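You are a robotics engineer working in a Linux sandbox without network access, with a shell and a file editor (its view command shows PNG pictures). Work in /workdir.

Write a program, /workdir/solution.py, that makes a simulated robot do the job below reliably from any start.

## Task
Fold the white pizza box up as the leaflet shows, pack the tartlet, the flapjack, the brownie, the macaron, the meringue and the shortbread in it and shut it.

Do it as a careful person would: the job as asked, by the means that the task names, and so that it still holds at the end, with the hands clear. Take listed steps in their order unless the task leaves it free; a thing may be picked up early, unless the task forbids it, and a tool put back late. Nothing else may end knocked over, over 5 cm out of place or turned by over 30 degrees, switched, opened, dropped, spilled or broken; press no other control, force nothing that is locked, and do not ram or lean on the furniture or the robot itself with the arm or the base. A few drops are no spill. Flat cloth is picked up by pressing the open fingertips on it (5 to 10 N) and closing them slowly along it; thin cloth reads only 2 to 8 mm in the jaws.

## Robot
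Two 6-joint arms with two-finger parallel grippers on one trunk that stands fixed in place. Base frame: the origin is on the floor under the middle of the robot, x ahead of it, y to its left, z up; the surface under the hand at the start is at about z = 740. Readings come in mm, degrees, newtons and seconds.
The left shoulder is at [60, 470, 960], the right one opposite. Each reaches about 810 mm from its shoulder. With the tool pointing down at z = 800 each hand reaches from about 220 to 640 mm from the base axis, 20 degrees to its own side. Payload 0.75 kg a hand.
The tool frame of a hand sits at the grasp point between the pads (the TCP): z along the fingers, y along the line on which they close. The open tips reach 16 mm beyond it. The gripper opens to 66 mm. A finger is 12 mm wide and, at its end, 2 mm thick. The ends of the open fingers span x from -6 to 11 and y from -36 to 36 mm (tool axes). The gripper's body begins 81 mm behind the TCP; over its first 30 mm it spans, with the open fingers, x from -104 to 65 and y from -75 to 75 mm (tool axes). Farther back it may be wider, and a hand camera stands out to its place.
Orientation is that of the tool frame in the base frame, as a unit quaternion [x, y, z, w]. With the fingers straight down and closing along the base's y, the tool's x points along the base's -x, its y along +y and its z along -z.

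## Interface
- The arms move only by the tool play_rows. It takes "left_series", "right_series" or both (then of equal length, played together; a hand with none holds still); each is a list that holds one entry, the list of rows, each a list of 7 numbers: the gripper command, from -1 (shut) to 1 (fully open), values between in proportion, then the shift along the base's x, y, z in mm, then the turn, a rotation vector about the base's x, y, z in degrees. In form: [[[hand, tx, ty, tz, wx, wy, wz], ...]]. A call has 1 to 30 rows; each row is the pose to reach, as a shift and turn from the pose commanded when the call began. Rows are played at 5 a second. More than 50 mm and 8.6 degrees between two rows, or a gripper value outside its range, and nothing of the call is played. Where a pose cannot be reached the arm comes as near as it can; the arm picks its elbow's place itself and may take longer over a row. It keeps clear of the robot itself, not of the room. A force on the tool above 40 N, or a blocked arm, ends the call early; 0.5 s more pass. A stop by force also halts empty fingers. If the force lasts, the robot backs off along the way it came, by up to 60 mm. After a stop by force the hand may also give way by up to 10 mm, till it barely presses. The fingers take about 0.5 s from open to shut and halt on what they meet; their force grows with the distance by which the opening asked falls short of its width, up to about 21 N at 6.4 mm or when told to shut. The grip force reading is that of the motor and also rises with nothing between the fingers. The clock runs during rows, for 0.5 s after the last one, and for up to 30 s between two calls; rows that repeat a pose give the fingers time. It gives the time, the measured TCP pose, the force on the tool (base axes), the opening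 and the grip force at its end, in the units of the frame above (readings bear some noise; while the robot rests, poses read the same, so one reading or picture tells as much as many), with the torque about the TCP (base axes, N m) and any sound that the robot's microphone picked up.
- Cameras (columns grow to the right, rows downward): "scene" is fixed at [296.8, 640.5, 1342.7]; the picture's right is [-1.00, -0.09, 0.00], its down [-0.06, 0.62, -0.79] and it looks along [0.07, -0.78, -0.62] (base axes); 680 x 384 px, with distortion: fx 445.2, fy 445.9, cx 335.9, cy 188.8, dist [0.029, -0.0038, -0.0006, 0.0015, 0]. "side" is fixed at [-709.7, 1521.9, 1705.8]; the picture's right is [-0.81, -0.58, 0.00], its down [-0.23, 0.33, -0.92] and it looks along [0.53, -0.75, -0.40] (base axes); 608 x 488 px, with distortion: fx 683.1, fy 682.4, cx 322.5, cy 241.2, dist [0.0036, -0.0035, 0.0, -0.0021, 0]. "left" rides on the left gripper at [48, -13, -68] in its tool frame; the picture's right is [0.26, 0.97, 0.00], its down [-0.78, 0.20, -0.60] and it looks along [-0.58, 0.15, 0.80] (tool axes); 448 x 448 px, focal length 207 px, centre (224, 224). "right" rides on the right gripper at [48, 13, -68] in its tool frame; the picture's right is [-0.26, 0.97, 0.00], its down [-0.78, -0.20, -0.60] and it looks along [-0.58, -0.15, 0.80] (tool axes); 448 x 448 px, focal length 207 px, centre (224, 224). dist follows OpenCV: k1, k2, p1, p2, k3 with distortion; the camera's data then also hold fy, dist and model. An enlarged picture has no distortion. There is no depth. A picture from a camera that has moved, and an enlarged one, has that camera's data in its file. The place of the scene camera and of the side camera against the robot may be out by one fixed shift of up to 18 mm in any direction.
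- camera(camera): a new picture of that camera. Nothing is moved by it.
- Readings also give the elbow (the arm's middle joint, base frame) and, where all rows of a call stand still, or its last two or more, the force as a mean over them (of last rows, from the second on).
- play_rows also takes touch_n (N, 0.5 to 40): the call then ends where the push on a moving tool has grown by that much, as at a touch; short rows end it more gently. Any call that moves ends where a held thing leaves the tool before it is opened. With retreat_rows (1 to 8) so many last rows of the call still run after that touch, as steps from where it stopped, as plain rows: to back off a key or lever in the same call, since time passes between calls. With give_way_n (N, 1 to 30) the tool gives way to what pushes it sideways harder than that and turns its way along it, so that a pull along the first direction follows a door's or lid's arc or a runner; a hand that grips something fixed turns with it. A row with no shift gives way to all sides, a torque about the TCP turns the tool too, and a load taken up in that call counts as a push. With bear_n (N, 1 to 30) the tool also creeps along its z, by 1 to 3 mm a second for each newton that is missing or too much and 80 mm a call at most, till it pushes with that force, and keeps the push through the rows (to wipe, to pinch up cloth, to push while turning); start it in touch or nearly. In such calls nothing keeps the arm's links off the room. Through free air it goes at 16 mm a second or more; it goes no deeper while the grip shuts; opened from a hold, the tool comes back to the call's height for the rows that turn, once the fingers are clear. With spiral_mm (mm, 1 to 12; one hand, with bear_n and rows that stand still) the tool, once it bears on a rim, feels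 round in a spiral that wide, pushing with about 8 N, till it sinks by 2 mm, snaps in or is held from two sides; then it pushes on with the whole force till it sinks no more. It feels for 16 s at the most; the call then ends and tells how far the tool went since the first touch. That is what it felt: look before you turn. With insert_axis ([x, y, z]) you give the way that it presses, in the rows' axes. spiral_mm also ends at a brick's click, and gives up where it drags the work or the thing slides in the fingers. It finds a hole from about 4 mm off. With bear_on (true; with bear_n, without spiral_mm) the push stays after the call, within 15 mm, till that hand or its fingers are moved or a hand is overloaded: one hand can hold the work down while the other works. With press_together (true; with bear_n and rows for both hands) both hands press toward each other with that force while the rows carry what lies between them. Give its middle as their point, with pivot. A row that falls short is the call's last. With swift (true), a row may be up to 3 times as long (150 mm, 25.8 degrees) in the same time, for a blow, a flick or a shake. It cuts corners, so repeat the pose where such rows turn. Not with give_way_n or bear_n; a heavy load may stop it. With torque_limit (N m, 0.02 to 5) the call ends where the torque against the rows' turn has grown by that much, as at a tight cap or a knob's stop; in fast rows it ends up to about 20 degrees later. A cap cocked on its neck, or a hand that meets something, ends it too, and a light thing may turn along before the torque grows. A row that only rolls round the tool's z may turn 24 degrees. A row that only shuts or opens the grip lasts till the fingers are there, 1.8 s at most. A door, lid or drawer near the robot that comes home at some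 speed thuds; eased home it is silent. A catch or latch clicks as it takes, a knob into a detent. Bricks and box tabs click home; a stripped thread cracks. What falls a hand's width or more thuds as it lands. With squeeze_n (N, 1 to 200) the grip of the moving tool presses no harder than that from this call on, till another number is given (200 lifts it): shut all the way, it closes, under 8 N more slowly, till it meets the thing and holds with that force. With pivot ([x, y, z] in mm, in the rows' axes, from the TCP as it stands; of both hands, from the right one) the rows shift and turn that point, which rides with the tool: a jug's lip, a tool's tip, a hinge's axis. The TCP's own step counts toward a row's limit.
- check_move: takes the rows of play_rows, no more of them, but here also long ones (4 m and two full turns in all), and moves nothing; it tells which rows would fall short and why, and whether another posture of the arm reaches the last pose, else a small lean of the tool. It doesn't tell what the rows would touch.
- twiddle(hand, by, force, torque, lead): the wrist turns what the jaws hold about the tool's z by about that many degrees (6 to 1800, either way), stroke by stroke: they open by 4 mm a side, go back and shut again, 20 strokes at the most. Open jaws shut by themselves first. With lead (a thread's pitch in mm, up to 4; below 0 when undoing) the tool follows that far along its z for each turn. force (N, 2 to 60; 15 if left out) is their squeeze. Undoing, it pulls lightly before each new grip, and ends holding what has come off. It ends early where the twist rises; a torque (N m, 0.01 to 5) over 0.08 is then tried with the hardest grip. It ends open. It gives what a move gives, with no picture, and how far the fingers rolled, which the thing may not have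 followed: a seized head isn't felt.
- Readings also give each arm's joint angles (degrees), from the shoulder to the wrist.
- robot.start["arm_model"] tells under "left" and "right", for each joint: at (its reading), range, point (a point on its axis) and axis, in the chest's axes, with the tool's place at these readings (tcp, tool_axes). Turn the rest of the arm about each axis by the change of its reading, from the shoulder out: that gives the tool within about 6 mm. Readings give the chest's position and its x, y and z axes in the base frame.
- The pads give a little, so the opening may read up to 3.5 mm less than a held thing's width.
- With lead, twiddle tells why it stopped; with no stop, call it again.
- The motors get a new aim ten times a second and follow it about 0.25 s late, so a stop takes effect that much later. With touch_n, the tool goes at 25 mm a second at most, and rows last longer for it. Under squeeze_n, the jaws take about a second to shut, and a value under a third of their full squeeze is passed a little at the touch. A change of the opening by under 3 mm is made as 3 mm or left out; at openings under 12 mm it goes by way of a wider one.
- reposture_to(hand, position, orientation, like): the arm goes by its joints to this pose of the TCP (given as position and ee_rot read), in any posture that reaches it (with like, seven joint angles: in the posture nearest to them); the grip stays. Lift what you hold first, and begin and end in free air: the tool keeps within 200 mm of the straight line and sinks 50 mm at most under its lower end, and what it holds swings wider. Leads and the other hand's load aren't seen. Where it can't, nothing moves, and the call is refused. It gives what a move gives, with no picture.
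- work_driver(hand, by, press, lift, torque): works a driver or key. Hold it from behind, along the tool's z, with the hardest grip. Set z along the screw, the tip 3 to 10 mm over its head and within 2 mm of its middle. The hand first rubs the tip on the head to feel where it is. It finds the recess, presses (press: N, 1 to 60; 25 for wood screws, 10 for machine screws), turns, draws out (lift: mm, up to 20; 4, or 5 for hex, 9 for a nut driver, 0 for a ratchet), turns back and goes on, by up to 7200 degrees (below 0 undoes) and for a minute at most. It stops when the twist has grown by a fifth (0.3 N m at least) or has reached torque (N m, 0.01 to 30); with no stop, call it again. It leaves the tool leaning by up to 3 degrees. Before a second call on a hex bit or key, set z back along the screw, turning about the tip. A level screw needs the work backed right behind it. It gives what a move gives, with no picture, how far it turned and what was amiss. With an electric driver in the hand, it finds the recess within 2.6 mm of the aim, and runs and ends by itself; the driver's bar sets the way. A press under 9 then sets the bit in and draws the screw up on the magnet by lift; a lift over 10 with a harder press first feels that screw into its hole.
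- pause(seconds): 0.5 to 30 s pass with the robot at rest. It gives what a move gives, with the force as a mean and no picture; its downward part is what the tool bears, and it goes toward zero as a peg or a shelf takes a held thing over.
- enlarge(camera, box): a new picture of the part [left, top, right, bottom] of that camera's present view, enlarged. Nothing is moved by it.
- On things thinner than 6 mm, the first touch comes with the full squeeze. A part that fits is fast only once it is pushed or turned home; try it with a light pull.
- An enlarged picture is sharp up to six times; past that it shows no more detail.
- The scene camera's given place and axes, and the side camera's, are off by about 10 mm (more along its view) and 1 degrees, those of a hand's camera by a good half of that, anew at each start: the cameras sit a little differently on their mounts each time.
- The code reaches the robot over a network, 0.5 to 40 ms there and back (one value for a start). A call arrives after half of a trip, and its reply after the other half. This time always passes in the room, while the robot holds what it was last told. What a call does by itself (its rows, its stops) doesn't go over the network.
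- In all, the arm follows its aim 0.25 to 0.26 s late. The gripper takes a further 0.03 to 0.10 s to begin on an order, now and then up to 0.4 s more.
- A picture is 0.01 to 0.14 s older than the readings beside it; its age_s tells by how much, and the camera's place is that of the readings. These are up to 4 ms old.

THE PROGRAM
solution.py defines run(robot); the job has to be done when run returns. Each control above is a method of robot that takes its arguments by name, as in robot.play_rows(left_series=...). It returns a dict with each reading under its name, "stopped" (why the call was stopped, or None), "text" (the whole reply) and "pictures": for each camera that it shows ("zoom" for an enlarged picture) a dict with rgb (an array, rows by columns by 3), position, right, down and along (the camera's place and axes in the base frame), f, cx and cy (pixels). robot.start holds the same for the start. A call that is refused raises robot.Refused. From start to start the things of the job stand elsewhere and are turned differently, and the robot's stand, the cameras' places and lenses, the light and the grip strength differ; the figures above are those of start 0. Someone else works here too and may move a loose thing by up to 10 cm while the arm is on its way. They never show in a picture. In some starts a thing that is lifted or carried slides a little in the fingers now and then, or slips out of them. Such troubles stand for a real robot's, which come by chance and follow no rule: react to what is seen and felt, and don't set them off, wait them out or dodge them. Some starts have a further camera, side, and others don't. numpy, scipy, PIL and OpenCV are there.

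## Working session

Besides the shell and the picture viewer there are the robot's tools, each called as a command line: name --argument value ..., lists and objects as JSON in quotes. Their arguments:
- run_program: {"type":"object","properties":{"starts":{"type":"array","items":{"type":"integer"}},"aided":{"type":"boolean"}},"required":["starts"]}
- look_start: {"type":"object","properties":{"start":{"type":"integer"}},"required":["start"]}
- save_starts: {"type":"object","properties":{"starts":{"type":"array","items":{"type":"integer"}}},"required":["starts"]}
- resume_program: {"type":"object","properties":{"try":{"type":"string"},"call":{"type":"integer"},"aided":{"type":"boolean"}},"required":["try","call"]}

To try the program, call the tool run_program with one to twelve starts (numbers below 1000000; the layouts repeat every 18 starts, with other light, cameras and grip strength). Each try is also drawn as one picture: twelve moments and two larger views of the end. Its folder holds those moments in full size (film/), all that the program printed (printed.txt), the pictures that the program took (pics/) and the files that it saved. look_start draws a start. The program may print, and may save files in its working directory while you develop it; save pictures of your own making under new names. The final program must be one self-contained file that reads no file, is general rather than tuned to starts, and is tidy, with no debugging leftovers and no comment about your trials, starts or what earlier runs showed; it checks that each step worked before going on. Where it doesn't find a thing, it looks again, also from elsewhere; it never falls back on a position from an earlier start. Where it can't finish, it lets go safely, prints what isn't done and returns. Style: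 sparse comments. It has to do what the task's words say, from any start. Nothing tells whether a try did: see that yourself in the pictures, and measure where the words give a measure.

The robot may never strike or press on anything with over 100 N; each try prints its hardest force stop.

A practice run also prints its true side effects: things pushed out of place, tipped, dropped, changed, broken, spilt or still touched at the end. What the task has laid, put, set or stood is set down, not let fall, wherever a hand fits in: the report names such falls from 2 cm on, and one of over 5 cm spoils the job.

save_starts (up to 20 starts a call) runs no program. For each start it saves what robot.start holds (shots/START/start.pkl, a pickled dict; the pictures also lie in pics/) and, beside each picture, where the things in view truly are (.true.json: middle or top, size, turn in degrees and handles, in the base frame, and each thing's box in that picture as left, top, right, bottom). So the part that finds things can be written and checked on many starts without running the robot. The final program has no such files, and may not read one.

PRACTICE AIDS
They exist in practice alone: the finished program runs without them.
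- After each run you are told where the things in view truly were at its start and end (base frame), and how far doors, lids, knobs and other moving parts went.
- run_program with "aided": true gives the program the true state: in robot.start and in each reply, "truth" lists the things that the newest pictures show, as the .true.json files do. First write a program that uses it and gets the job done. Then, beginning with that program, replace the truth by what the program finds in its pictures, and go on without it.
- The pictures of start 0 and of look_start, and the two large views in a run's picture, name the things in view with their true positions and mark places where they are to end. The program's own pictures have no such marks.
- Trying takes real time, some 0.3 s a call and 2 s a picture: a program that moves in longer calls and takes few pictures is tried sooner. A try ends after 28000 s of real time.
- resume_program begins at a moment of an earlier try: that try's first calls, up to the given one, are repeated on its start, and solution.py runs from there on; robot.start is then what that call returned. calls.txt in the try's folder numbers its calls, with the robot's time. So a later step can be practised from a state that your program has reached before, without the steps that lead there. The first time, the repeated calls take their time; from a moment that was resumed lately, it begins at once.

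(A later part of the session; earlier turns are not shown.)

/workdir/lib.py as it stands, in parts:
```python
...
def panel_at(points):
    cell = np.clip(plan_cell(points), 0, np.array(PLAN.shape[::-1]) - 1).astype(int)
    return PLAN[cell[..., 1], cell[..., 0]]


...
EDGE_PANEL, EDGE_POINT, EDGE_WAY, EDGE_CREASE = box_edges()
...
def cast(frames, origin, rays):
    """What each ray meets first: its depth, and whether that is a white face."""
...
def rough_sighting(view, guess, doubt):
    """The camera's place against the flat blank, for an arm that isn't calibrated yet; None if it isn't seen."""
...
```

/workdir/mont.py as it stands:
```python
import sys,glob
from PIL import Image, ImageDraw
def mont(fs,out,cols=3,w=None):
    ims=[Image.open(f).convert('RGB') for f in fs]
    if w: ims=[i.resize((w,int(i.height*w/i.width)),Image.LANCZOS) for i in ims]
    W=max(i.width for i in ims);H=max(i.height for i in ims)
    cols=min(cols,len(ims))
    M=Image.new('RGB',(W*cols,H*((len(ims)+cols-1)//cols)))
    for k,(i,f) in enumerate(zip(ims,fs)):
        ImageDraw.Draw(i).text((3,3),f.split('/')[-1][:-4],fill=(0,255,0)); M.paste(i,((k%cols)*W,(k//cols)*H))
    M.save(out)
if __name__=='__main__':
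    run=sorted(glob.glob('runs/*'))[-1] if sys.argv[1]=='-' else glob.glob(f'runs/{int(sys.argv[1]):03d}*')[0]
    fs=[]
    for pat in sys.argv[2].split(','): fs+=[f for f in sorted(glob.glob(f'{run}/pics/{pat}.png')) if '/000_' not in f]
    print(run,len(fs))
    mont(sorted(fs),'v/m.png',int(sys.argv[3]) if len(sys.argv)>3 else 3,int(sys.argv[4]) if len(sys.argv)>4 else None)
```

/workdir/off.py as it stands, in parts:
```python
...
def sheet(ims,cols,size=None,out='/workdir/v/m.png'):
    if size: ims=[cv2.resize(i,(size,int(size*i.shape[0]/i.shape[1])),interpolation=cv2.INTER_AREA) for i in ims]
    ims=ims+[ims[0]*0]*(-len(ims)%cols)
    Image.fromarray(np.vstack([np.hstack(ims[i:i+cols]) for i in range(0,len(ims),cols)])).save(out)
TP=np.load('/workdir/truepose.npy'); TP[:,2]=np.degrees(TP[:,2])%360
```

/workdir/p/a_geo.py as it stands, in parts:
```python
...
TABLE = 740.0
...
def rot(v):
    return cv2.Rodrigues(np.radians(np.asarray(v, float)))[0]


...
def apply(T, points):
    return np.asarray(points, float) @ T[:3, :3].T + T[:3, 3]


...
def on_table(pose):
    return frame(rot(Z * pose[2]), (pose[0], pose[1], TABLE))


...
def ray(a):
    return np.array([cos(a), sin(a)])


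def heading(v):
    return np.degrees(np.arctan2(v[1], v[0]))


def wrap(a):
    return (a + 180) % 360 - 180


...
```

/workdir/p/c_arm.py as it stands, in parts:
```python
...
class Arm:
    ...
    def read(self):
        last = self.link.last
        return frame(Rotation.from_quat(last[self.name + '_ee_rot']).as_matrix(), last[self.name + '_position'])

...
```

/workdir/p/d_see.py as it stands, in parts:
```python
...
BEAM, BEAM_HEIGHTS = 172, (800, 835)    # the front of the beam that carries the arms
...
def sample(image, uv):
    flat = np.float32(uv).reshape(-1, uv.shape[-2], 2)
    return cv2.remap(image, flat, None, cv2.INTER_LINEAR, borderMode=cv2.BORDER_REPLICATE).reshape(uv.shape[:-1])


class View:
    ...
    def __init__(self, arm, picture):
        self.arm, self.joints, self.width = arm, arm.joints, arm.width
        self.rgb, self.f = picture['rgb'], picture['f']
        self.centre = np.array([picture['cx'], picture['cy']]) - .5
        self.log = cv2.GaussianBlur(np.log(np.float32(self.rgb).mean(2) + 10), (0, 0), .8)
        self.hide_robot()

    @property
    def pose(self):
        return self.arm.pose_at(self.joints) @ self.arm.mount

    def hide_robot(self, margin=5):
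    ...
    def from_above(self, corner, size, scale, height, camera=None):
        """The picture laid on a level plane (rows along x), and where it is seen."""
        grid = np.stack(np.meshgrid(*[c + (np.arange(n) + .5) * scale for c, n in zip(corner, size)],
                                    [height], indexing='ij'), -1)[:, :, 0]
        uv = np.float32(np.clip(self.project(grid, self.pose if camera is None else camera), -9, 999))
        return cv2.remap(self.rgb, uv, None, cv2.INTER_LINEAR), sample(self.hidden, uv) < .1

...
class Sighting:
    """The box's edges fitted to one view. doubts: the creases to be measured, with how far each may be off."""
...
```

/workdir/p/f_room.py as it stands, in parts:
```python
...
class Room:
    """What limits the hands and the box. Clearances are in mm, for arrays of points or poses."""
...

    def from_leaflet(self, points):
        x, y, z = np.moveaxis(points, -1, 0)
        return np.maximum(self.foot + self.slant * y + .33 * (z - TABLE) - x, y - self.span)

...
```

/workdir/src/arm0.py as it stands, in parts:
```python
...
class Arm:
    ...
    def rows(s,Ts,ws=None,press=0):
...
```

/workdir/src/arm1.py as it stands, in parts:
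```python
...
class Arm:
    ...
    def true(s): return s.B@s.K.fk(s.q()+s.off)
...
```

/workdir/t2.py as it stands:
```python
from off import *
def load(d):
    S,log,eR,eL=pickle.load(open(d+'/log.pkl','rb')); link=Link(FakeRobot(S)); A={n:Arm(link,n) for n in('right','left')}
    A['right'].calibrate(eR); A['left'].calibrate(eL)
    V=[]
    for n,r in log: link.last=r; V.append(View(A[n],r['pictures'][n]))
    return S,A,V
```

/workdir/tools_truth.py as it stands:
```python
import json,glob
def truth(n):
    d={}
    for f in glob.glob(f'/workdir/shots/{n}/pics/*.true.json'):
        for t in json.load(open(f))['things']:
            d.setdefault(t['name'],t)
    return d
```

View /workdir/v/m.png

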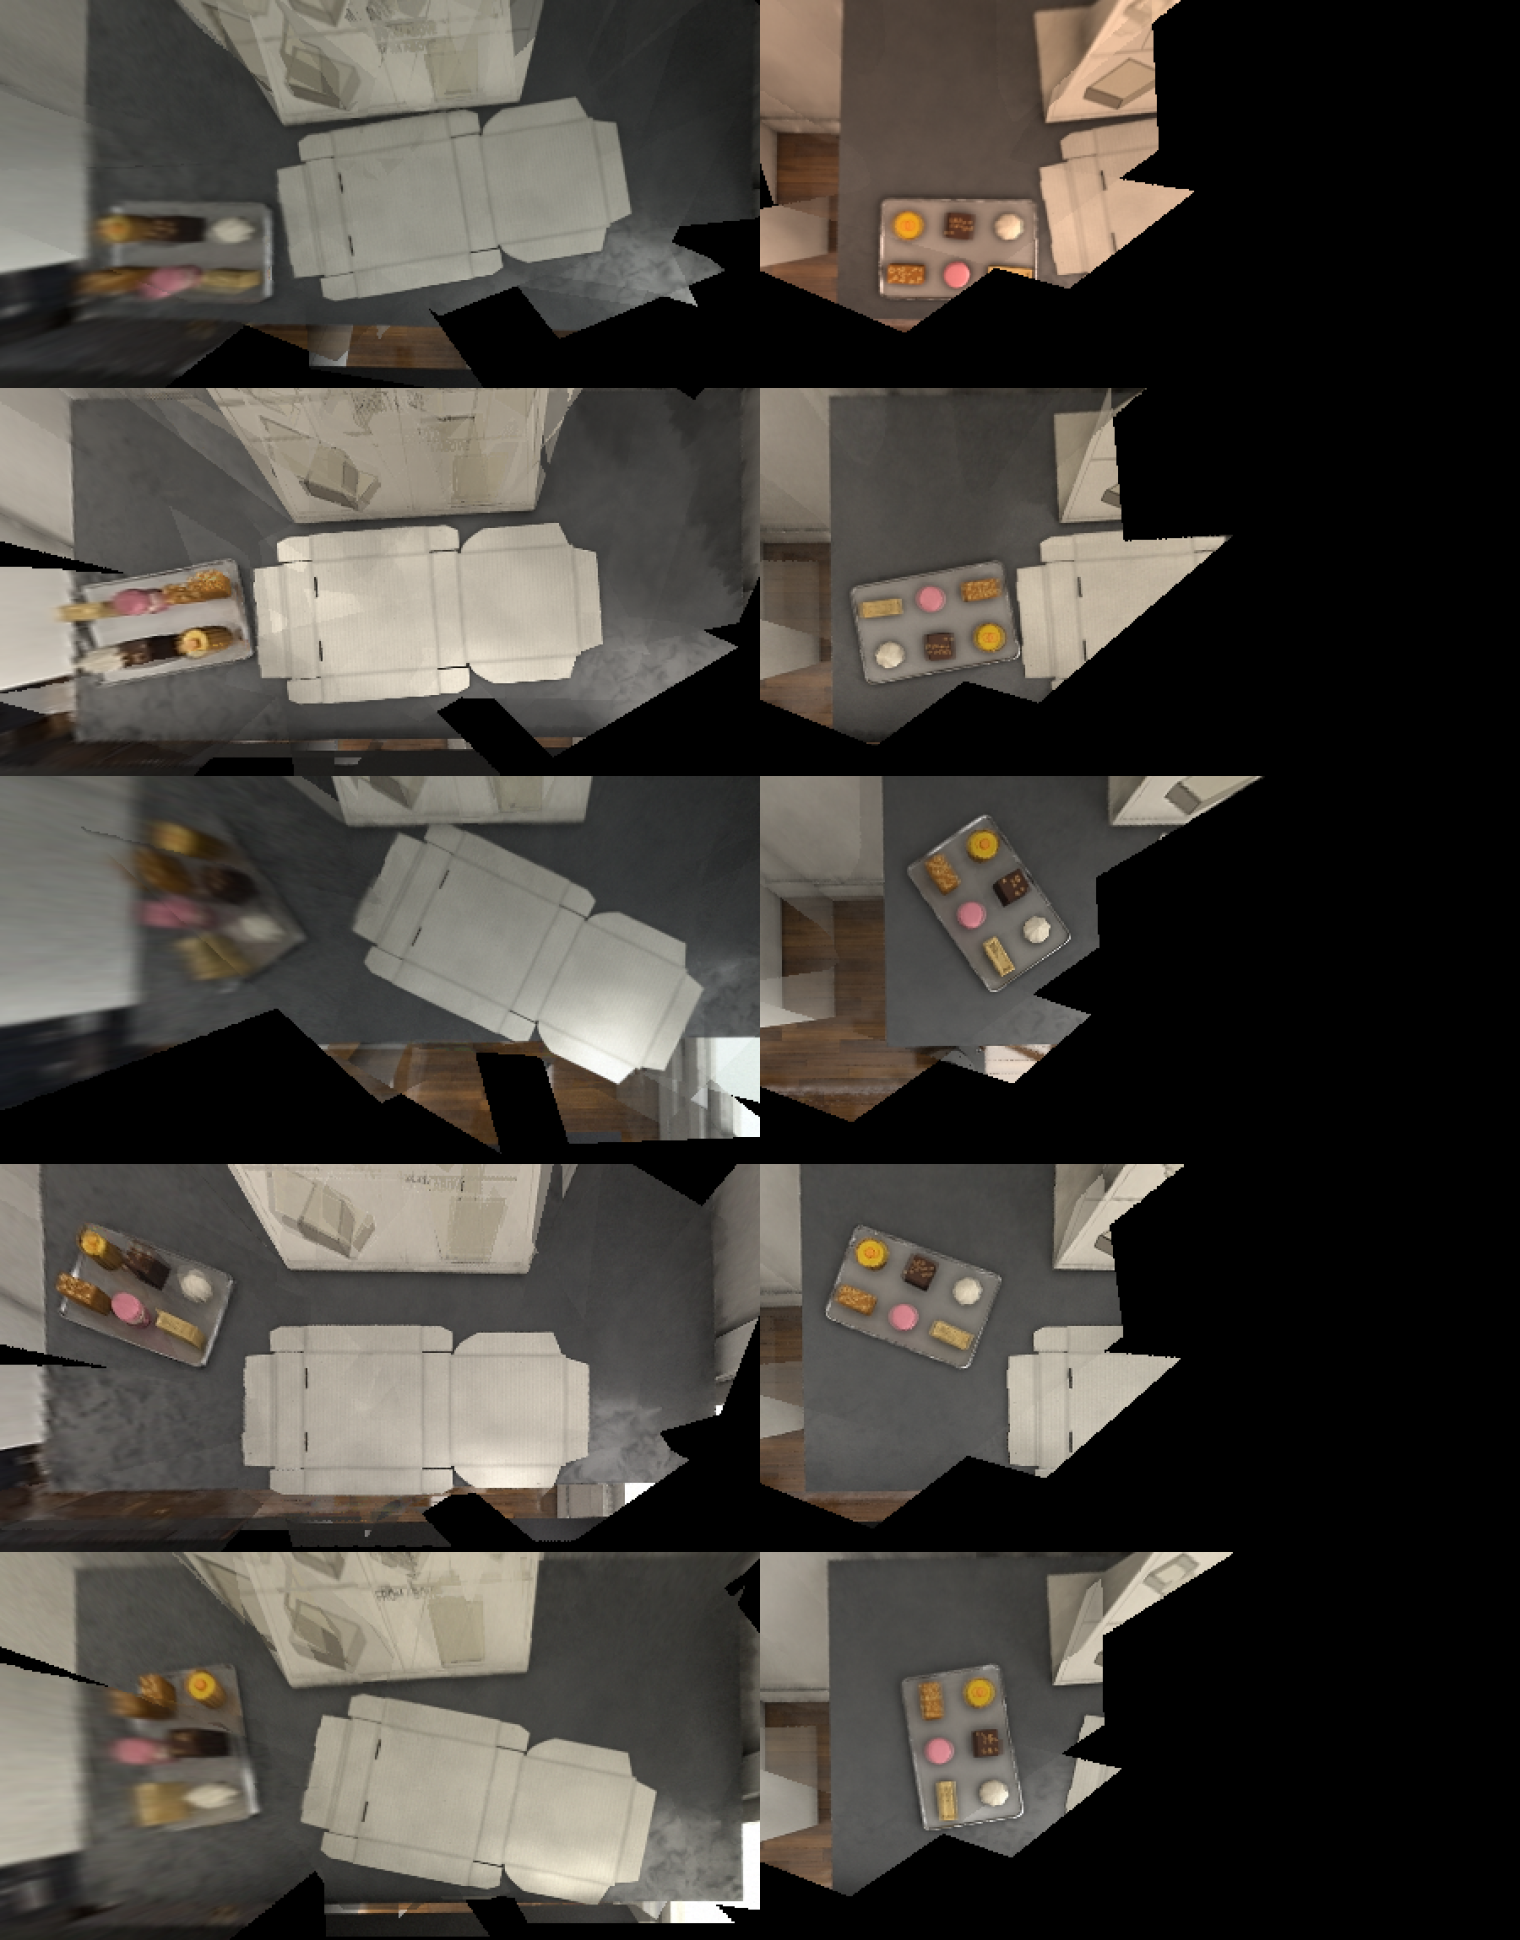

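```bash
cd /workdir; cat > t7.py <<'E'
from off import *
import json
K=['tartlet','flapjack','brownie','macaron','meringue','shortbread']; st={k:[] for k in K}; ims=[]
for f in sorted(glob.glob('shots/*/pics/000_left.png')+glob.glob('shots/*/pics/000_right.png')):
    im=np.array(Image.open(f).convert('RGB')); T=json.load(open(f[:-4]+'.true.json'))['things']
    lg=np.log(np.float32(im)+10); ch=np.stack([lg[...,0]-lg[...,1],lg[...,1]-lg[...,2]],-1); wb=np.median(ch[:200].reshape(-1,2),0)
    for t in T:
        if t['name'] in K and 'box' in t:
            l,u,r,b=t['box']
            if l<3 or r>445 or u<3 or b>185: continue
            cx,cy,w,h=(l+r)//2,(u+b)//2,(r-l)//4,(b-u)//4; sl=np.s_[cy-h:cy+h+1,cx-w:cx+w+1]
            ring=np.r_[lg[max(u-3,0),l:r],lg[b+3,l:r],lg[u:b,l-3],lg[u:b,min(r+3,447)]]; rg=np.median(ring,0)
            c=lg[sl].reshape(-1,3).mean(0)-rg; st[t['name']].append((*(ch[sl].reshape(-1,2).mean(0)-wb),c[0]-c[1],c[1]-c[2],c[1]))
np.set_printoptions(precision=2)
for k in K:
    a=np.array(st[k]); print(k,len(a),np.median(a,0),a.min(0),a.max(0))
E
python3 t7.py; ls runs/077_start0/pics | tail -30 | tr '\n' ' '
```

```text
tartlet 9 [0.26 1.1  0.23 1.09 0.33] [0.2  0.84 0.2  0.83 0.17] [0.27 1.22 0.26 1.22 0.37]
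flapjack 12 [0.3  0.55 0.27 0.53 0.02] [ 0.27  0.38  0.2   0.38 -0.47] [0.31 0.58 0.29 0.58 0.2 ]
brownie 13 [ 0.27  0.2   0.26  0.22 -0.42] [ 0.19  0.06  0.16  0.08 -0.61] [ 0.3   0.26  0.3   0.26 -0.24]
macaron 13 [ 0.4  -0.11  0.37 -0.1   0.2 ] [ 0.37 -0.12  0.34 -0.11 -0.06] [ 0.42 -0.09  0.41 -0.09  0.38]
meringue 16 [0.03 0.06 0.02 0.06 0.56] [-0.    0.04  0.01  0.04  0.18] [0.04 0.09 0.03 0.08 0.74]
shortbread 15 [0.13 0.34 0.11 0.33 0.33] [0.11 0.26 0.1  0.27 0.11] [0.14 0.38 0.13 0.37 0.44]
1006_zoom.json 1006_zoom.png 896_side.json 896_side.png 900_left.json 900_left.png 908_left.json 908_left.png 919_left.json 919_left.png 927_left.json 927_left.png 937_left.json 937_left.png 943_left.json 943_left.png 954_left.json 954_left.png 962_left.json 962_left.png 973_left.json 973_left.png 981_left.json 981_left.png 991_left.json 991_left.png 999_left.json 999_left.png 
```

```bash
cd /workdir; python3 mont.py 77 '9[0-9][0-9]_left' 4 400
```

```text
runs/077_start0 12
```

View /workdir/v/m.png

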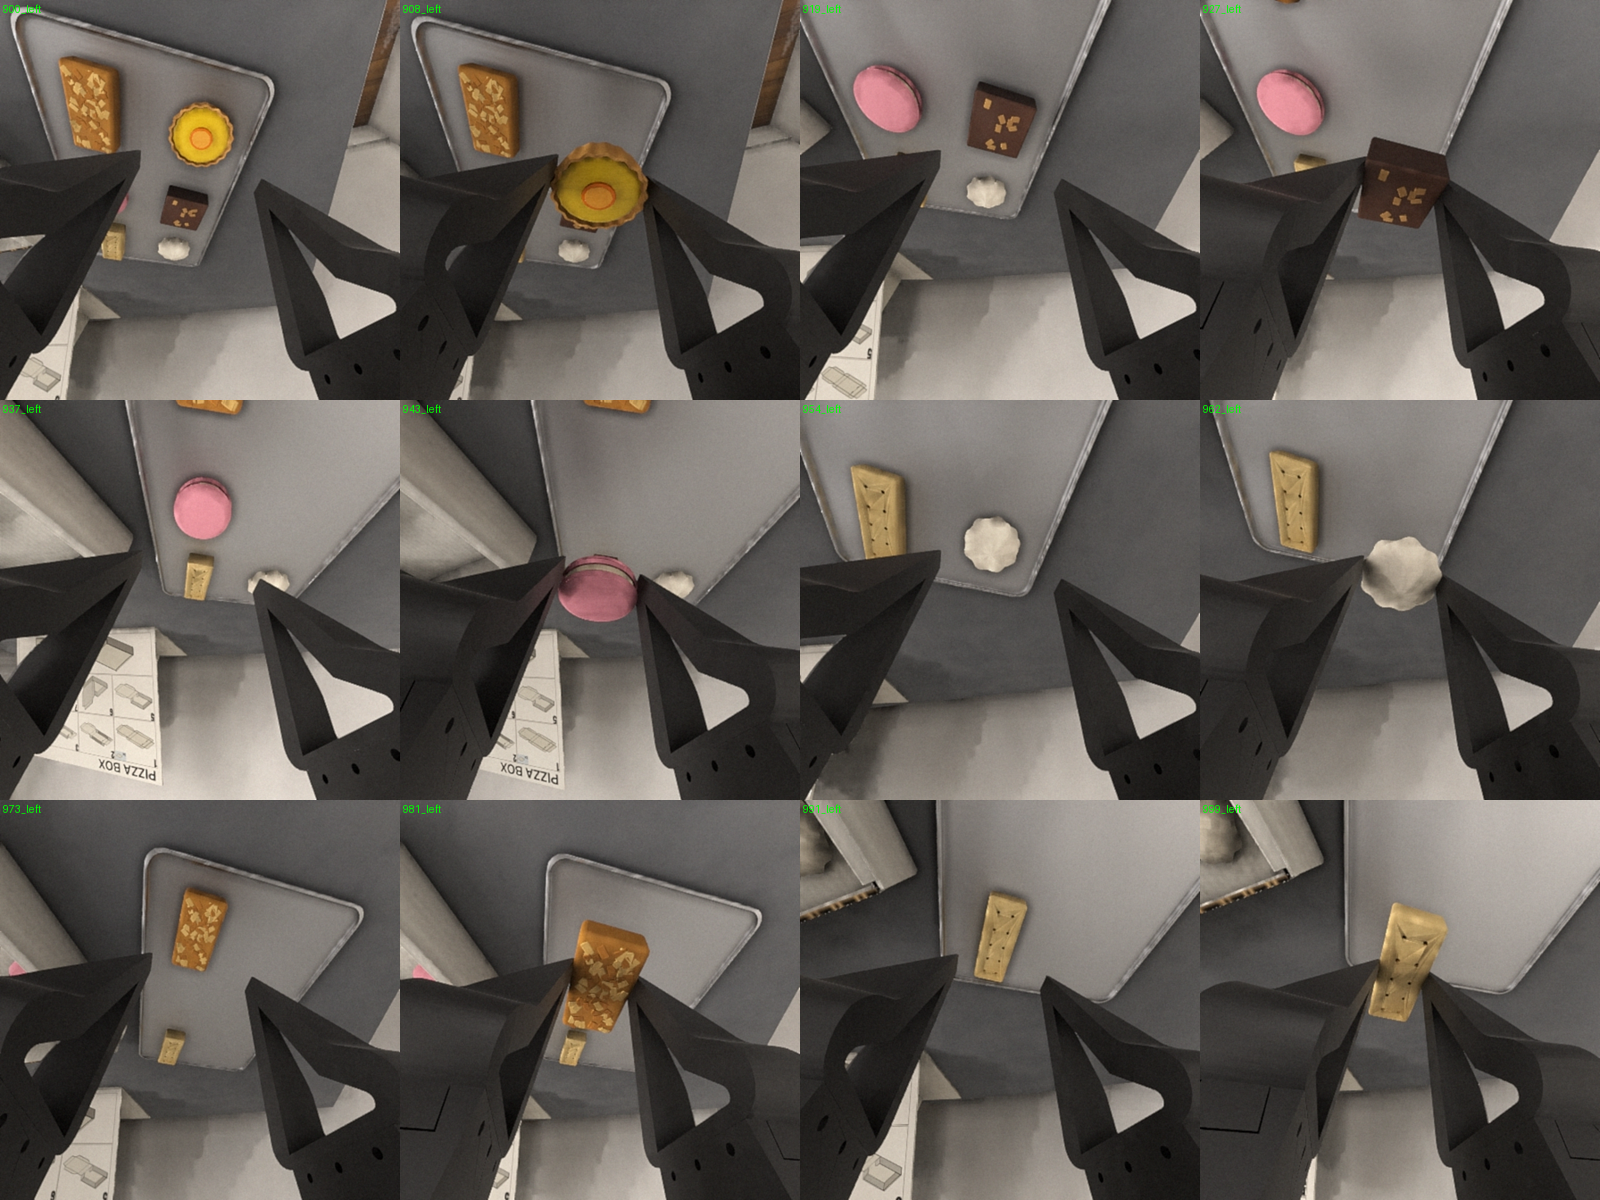

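```bash
cd /workdir; cat > p/e_food.py <<'E'


# ---------------------------------------------------------------- the pastries

# length (0 if round), width, height, hue and strength of the colour
PASTRIES = {
    'tartlet': (0, 50, 18, 77, 1.1), 'flapjack': (60, 32, 18, 61, .62), 'brownie': (44, 44, 20, 36, .33),
    'macaron': (0, 42, 21, -15, .41), 'meringue': (0, 44, 21, 0, 0), 'shortbread': (66, 26, 16, 69, .35),
}


def chroma(rgb):
    return -np.diff(np.log(np.float32(rgb) + 10), axis=-1)


def beyond_outline(name, yaw, points):
    """How far the points lie outside a pastry that stands at the origin."""
    length, width = PASTRIES[name][:2]
    if not length:
        return np.linalg.norm(points, axis=-1) - width / 2
    return (abs(points @ rot(Z * yaw)[:2, :2]) - (length / 2, width / 2)).max(-1)


def match_pastry(view, name, corner, size, scale, yaws):
    length, width, height, hue, strength = PASTRIES[name]
    rgb, seen = view.from_above(corner, size, scale, TABLE + 3 + height * (.5 if strength else .25))
    colour = cv2.GaussianBlur(chroma(rgb) - view.cast, (0, 0), 1.5 / scale)
    vivid = np.linalg.norm(colour, axis=-1) + 1e-6
    unlike = [np.hypot(wrap(heading(colour.T).T - h) / 12, np.log(vivid / s) / .28) for *_, h, s in PASTRIES.values() if s]
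    coloured = np.float32(np.clip(vivid * 8 - .9, 0, 1) * seen)
    grid = (np.indices((int(96 / scale) | 1,) * 2).transpose(1, 2, 0) - int(48 / scale)) * scale

    def mean(image, where):
        return cv2.filter2D(np.float32(image), -1, np.float32(where / where.sum()), borderType=cv2.BORDER_CONSTANT)

    best = (-np.inf,)
    for yaw in yaws if length else [0]:
        out = beyond_outline(name, yaw, grid)
        if strength:
            own = np.hypot(wrap(heading(colour.T).T - hue) / 12, np.log(vivid / strength) / .28) <= np.minimum(np.min(unlike, 0), 3)
            inside, ring = np.clip(1 - out / scale, 0, 1), (out > 1) & (out < 8)
            score = mean(coloured, inside) - mean(coloured, ring) + np.minimum(mean(own * coloured, inside), .35) - .55
        else:
            light = cv2.GaussianBlur(np.log(np.float32(rgb).mean(2) + 10), (0, 0), 1 / scale)
            slopes, score = np.stack(np.gradient(light, scale), -1), -2 * mean(coloured, out < 3)
            for a in range(0, 360, 20):
                step = np.clip(70 * (abs(slopes @ ray(a)) - .7 * abs(slopes @ ray(a + 90))), 0, 1) * seen
                score += mean(step, (abs(out + 1.5) < 2) & (abs(wrap(heading(grid.T).T - a)) <= 10)) / 13
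        score[mean(seen, out < 3) < .93] = -1
        if score.max() > best[0]:
            best = score.max(), *(corner + (np.array(np.unravel_index(score.argmax(), size)) + .5) * scale), yaw
    return best


def find_pastry(view, name, near=None, within=130):
    """x, y and yaw of the pastry, or None."""
    corner, size = (np.array([BEAM, -450]), (250, 360)) if near is None else (near[:2] - within - 40, (int(within / 1.25) + 32,) * 2)
    score, *rough = match_pastry(view, name, corner, size, 2.5, range(0, 180, 15))
    if score > .25:
        score, *place = match_pastry(view, name, np.array(rough[:2]) - 56, (112, 112), 1, rough[2] + np.arange(-12, 13, 2))
        if score > .45:
            return np.array(place)
E
python3 - <<'E'
s=open('/workdir/p/d_see.py').read()
s=s.replace('''        self.hide_robot()

''','''        self.hide_robot()
        self.cast = np.median(chroma(self.rgb[:len(self.rgb) // 2:4, ::4]).reshape(-1, 2), 0)

''',1)
open('/workdir/p/d_see.py','w').write(s)
s=open('/workdir/p/f_room.py').read()
s=s.replace('''    def from_leaflet(self''','''    def survey(self, views, pose):
        """Finds the leaflet's foot and the table's near edge, as straight steps in the views laid on the table."""
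        corner, size, scale = np.array([BEAM, -720]), (200, 300), 3
        cells = corner + (np.indices(size).transpose(1, 2, 0) + .5) * scale
        blank = panel_at((cells - pose[:2]) @ rot(Z * pose[2])[:2, :2]) >= 0
        free = cv2.erode(np.uint8(~blank), np.ones((5, 5), np.uint8))
        rises, changes, counts = np.zeros((3, *size), np.float32)
        for view in views:
            rgb, seen = view.from_above(corner, size, scale, TABLE)
            step = 2 * np.gradient(np.log(np.float32(rgb) + 10), axis=0)
            seen = cv2.erode(np.uint8(seen), np.ones((3, 3), np.uint8)) * free
            rises += np.clip(step.min(2), -.3, .3) * seen
            changes += np.clip(abs(step).max(2), 0, .2) * seen
            counts += seen
        (x, y), best = cells.transpose(2, 0, 1), [0, 0]
        self.foot, self.edge = apply(on_table(pose), EDGE_POINT)[:, 0].max(), pose[0] - 150
        for slant in np.arange(-.2, .21, .01):
            path = np.stack(np.broadcast_arrays(np.arange(size[1]), (x + slant * (y - pose[1]) - BEAM) / scale - .5), -1)
            seen = sample(counts, path)
            rise, change = (sample(total, path) / (seen + .3) for total in (rises, changes))
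            score = rise.sum(1) * (x[:, 0] > pose[0] + 120)
            k = score.argmax()
            if score[k] > max(best[0], 10):
                best[0], self.foot, self.slant = score[k], x[k, 0] - slant * pose[1] - 3, slant
                self.span = y[0, np.convolve(rise[k] > .15, np.ones(9), 'same') > 7].max(initial=-150) + 30
            score = change.sum(1) / ((seen > .5).sum(1) + 30) * (x[:, 0] < pose[0] - 90)
            if abs(slant) < .07 and score.max() > max(best[1], .06):
                best[1], self.edge = score.max(), x[score.argmax(), 0]
        return best

    def set_tray(self, places):
        """The tray's pose from the six pastries, which stand on it in two rows."""
        points = np.array([p[:2] for p in places])
        middle = points.mean(0)
        along = np.linalg.svd(points - middle)[2][0]
        self.tray = on_table((*middle, heading(along) + 90))

    def from_leaflet(self''',1)
open('/workdir/p/f_room.py','w').write(s)
E
cat > t8.py <<'E'
from t2 import *
from tools_truth import truth
for d in sorted(glob.glob('runs/08[45]_start*')):
    n=int(d.split('start')[1])
    if d.startswith('runs/084') and n in(4,14,2) or d=='runs/085_start10': continue
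    S,A,V=load(d); r=Room(); s=rough_sighting(V[0],TP[n],10); pose=Sighting(V[0],TP[n],{},{},(10,3)).pose; V[0].hide_robot()
    t=time.time(); b=r.survey(V[:9]+V[11:],pose); print(n,'foot %.0f slant %.2f span %.0f edge %.0f'%(r.foot+r.slant*pose[1],r.slant,r.span,r.edge),np.round(b,2).tolist(),'%.1fs'%(time.time()-t))
    T=truth(n)
    for v in V[9:11]:
        out=[];t=time.time()
        for k in PASTRIES:
            p=find_pastry(v,k)
            if p is None: out.append('-'); continue
            sc=match_pastry(v,k,p[:2]-56,(112,112),1,[p[2]])[0]
            out.append('%s %.2f'%(np.r_[p[:2]-T[k]['centre'][:2],(p[2]-T[k]['yaw']+45)%90-45 if PASTRIES[k][0] else []].round().astype(int),sc) if k in T else '?')
        print('    ',*out,'%.1fs'%(time.time()-t),sep=' | ')
E
python3 t8.py
```

```text
0 foot 656 slant 0.13 span -46 edge 270 [33.4, 0.12] 0.2s
     | [ 8 -5] 0.61 | [ 8 -7 -2] 0.59 | [ 9 -5  1] 0.71 | - | [10 -5] 1.24 | [20 -5 -2] 0.47 | 1.5s
     | [ 6 -1] 0.53 | [ 6 -4 -2] 0.55 | [ 8 -3  1] 0.72 | [ 6 -4] 0.52 | [ 8 -3] 1.12 | [ 7 -4  0] 0.58 | 1.4s
10 foot 492 slant 0.00 span -118 edge 105 [29.76, 0.0] 0.2s
     | [ -4 -10] 0.52 | - | [-2 -7 -3] 0.70 | - | [-2 -8] 1.30 | [ 0 -8  0] 0.70 | 1.3s
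     | [-3 -7] 0.66 | [-2 -9  2] 0.58 | [-2 -6 -1] 0.72 | [-3 -7] 0.59 | [-4 -7] 1.34 | [-1 -6  0] 0.67 | 1.5s
16 foot 546 slant 0.02 span -116 edge 174 [34.05, 0.07] 0.2s
     | [ 3 -3] 0.67 | [ 1  0 -1] 0.69 | [ 3 -3  0] 0.72 | [ 1 -2] 0.61 | [ 0 -5] 1.25 | [ 0 -4  1] 0.65 | 1.4s
     | [-1  1] 0.62 | [-4  0  3] 0.60 | [0 0 0] 0.71 | [-2 -2] 0.63 | [-1 -4] 1.25 | - | 1.4s
5 foot 528 slant 0.00 span -46 edge 158 [35.59, 0.0] 0.2s
     | [3 1] 0.69 | [2 0 1] 0.68 | [5 1 0] 0.71 | [3 0] 0.58 | [5 0] 1.11 | [ 5 -1  1] 0.66 | 1.4s
     | [2 3] 0.60 | [ 1  2 -1] 0.61 | [3 1 2] 0.71 | [3 0] 0.60 | [4 1] 1.09 | [-9  8  3] 0.46 | 1.5s
7 foot 594 slant 0.05 span 74 edge 216 [33.91, 0.13] 0.2s
     | [10  1] 0.67 | [ 8  1 -1] 0.68 | [10  0  0] 0.73 | [8 1] 0.64 | [-36 208] 1.00 | [ 9 -1  1] 0.68 | 1.5s
     | [4 4] 0.60 | [3 1 1] 0.63 | [5 3 0] 0.74 | [4 1] 0.63 | [5 1] 1.33 | [5 0 1] 0.73 | 1.5s
13 foot 564 slant -0.07 span 2 edge 174 [38.39, 0.08] 0.2s
     | [3 0] 0.54 | [1 2 0] 0.56 | - | [0 1] 0.59 | [-1 -3] 1.25 | [-1  0  2] 0.70 | 1.5s
     | [3 3] 0.58 | [0 4 1] 0.54 | [1 1 1] 0.75 | [0 2] 0.60 | [ 2 17] 0.92 | [-2  2  0] 0.70 | 1.4s
14 foot 554 slant -0.05 span -10 edge 174 [37.68, 0.08] 0.2s
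     | [-1 -5] 0.64 | [ 1 -2 -1] 0.64 | [-2 -2  1] 0.74 | [0 0] 0.66 | [ 454 -396] 0.95 | [-1  1  0] 0.75 | 1.5s
     | [ 0 -1] 0.70 | [1 0 1] 0.68 | [-2  0  1] 0.74 | [0 1] 0.63 | [-4  1] 1.11 | [-1  2  0] 0.68 | 1.4s
2 foot 704 slant -0.02 span -100 edge 318 [32.5, 0.13] 0.3s
     | - | - | [ 1  4 -3] 0.63 | [-4  7] 0.47 | [ 221 -255] 1.01 | - | 1.3s
     | - | [2 8 0] 0.49 | - | [-2  6] 0.50 | [0 3] 1.19 | [-2  5  2] 0.66 | 1.4s
4 foot 588 slant -0.10 span 14 edge 210 [33.99, 0.12] 0.2s
     | [ 11 -13] 0.69 | - | [ 10 -15  -2] 0.73 | - | [  6 -18] 1.28 | - | 1.3s
     | [ 10 -10] 0.63 | [  9 -10   1] 0.63 | [  9 -13  -2] 0.73 | [  8 -11] 0.61 | [  5 -16] 1.33 | - | 1.4s
8 foot 600 slant 0.03 span -2 edge 212 [34.37, 0.12] 0.2s
     | - | [-2  3 -3] 0.53 | [2 2 0] 0.67 | [-1  2] 0.56 | [1 0] 1.11 | [0 0 3] 0.57 | 1.4s
     | - | [-7 -1 -1] 0.47 | [0 6 0] 0.65 | - | [-1  2] 1.16 | [-1  2 -1] 0.62 | 1.4s
```

```bash
cd /workdir; cat > t9.py <<'E'
from t2 import *
from tools_truth import truth
ims=[]
for n in (2,8,13):
    S,A,V=load(f'runs/085_start{n}'); T=truth(n)
    for v in V[9:11]:
        c=np.array(T['small baking tray']['centre'][:2])-170
        rgb,seen=v.from_above(c,(340,340),1,753); col=cv2.GaussianBlur(chroma(rgb)-v.cast,(0,0),1.5); viv=np.linalg.norm(col,axis=-1)
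        rgb[~seen]//=2; ims+=[rgb,np.uint8(np.clip(np.dstack([viv*8-.9]*3),0,1)*255)]
        print(n,v.cast.round(2).tolist(),[(k[:4],int(heading(col[tuple(np.int32(T[k]['centre'][:2]-c)+6)])),round(float(viv[tuple(np.int32(T[k]['centre'][:2]-c)+6)]),2)) for k in PASTRIES])
sheet(ims,4)
E
python3 t9.py
```

```text
2 [0.03999999910593033, 0.07000000029802322] [('tart', 68, 0.99), ('flap', 64, 0.66), ('brow', 45, 0.42), ('maca', -16, 0.42), ('meri', 117, 0.01), ('shor', -66, 0.01)]
2 [0.029999999329447746, 0.05999999865889549] [('tart', 68, 0.96), ('flap', 64, 0.56), ('brow', -63, 0.01), ('maca', -14, 0.42), ('meri', 69, 0.08), ('shor', 70, 0.38)]Traceback (most recent call last):
  File "/workdir/t9.py", line 7, in <module>
    c=np.array(T['small baking tray']['centre'][:2])-170
               ~^^^^^^^^^^^^^^^^^^^^^
KeyError: 'small baking tray'
```

View /workdir/v/m.png

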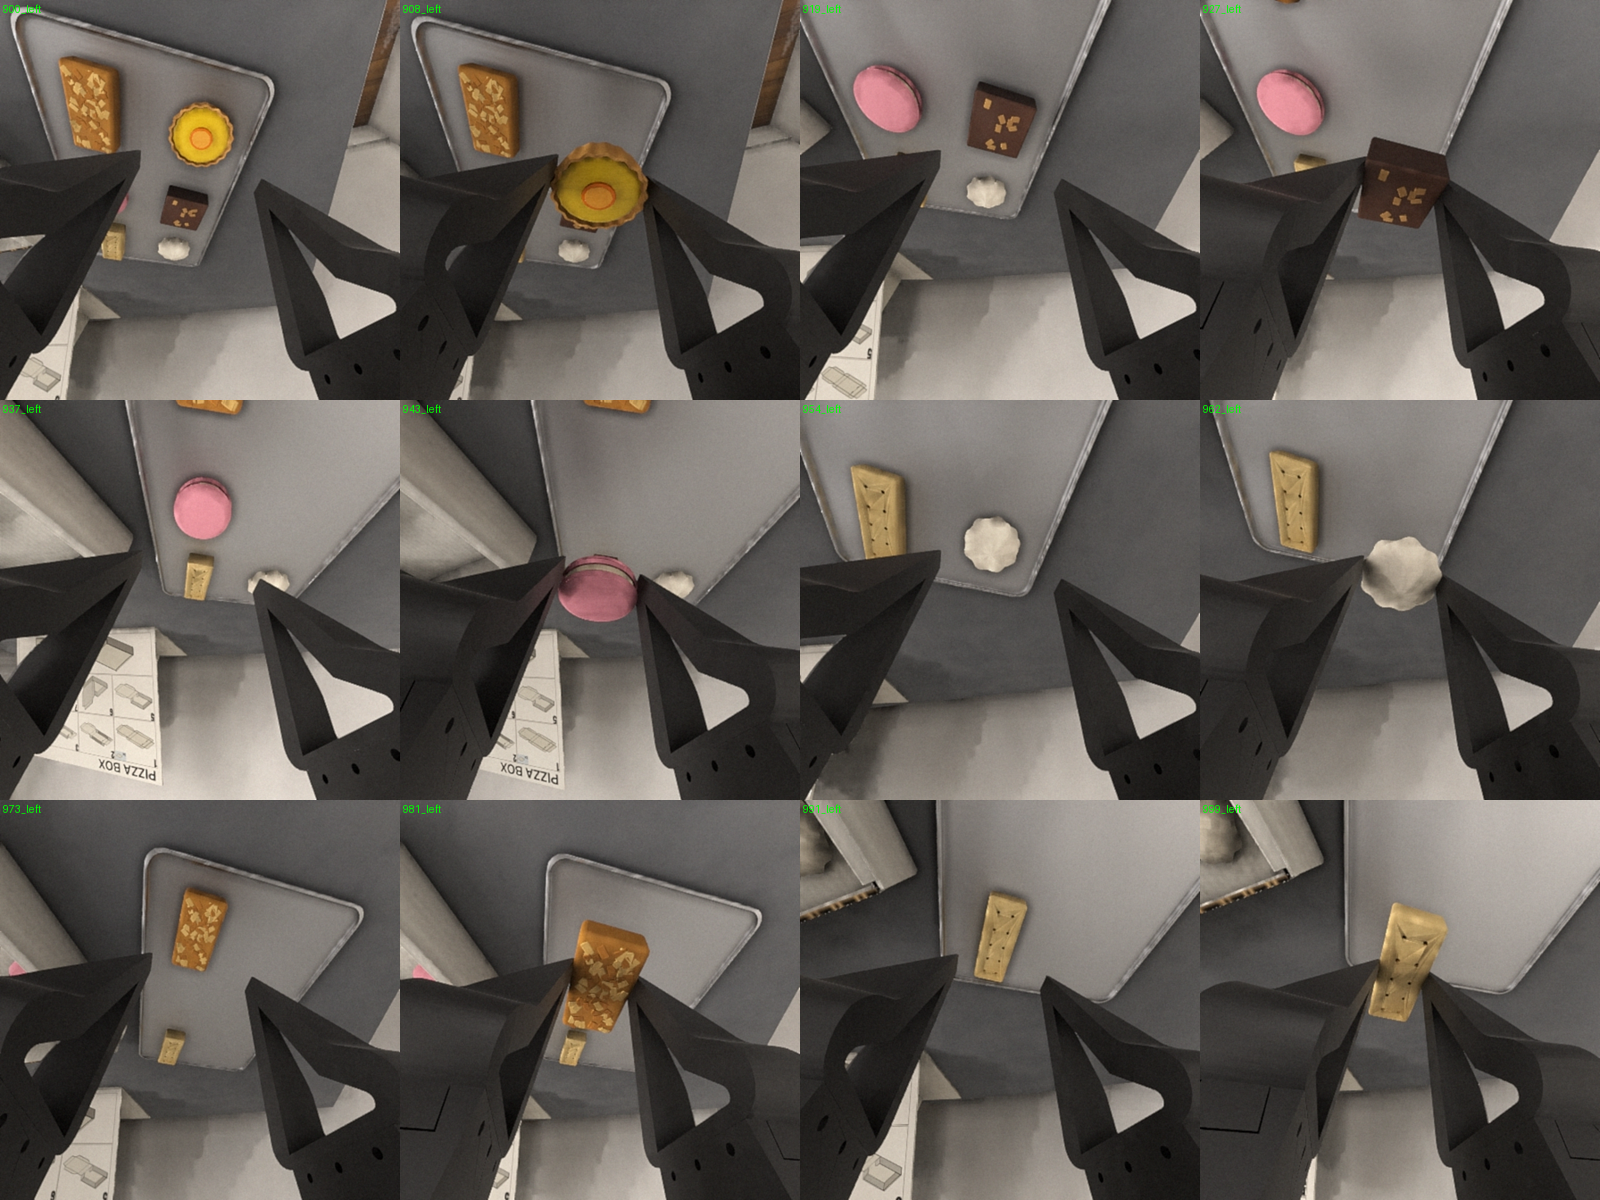

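```bash
cd /workdir; sed -i "s/c=np.array(T\['small baking tray'\]\['centre'\]\[:2\])-170/c=np.mean([T[k]['centre'][:2] for k in PASTRIES],0)-170/; s/^sheet(ims,4)/sheet(ims,4,280)/" t9.py; rm v/m.png; python3 t9.py | cut -c1-220
```

```text
2 [0.03999999910593033, 0.07000000029802322] [('tart', 67, 0.98), ('flap', 64, 0.64), ('brow', 46, 0.41), ('maca', -16, 0.42), ('meri', 95, 0.01), ('shor', -62, 0.01)]
2 [0.029999999329447746, 0.05999999865889549] [('tart', 67, 0.92), ('flap', 64, 0.57), ('brow', -59, 0.01), ('maca', -14, 0.42), ('meri', 68, 0.07), ('shor', 70, 0.38)]
8 [0.029999999329447746, 0.05999999865889549] [('tart', 67, 0.93), ('flap', 65, 0.59), ('brow', 51, 0.4), ('maca', -14, 0.42), ('meri', 70, 0.08), ('shor', 70, 0.4)]
8 [0.019999999552965164, 0.03999999910593033] [('tart', 68, 1.04), ('flap', 64, 0.6), ('brow', 46, 0.46), ('maca', -11, 0.43), ('meri', 66, 0.1), ('shor', 69, 0.39)]
13 [0.029999999329447746, 0.05999999865889549] [('tart', 72, 1.3), ('flap', 63, 0.61), ('brow', 24, 0.29), ('maca', -14, 0.41), ('meri', 62, 0.09), ('shor', 69, 0.38)]
13 [0.019999999552965164, 0.05000000074505806] [('tart', 67, 0.98), ('flap', 63, 0.58), ('brow', 36, 0.39), ('maca', -13, 0.41), ('meri', 63, 0.1), ('shor', 69, 0.44)]
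```

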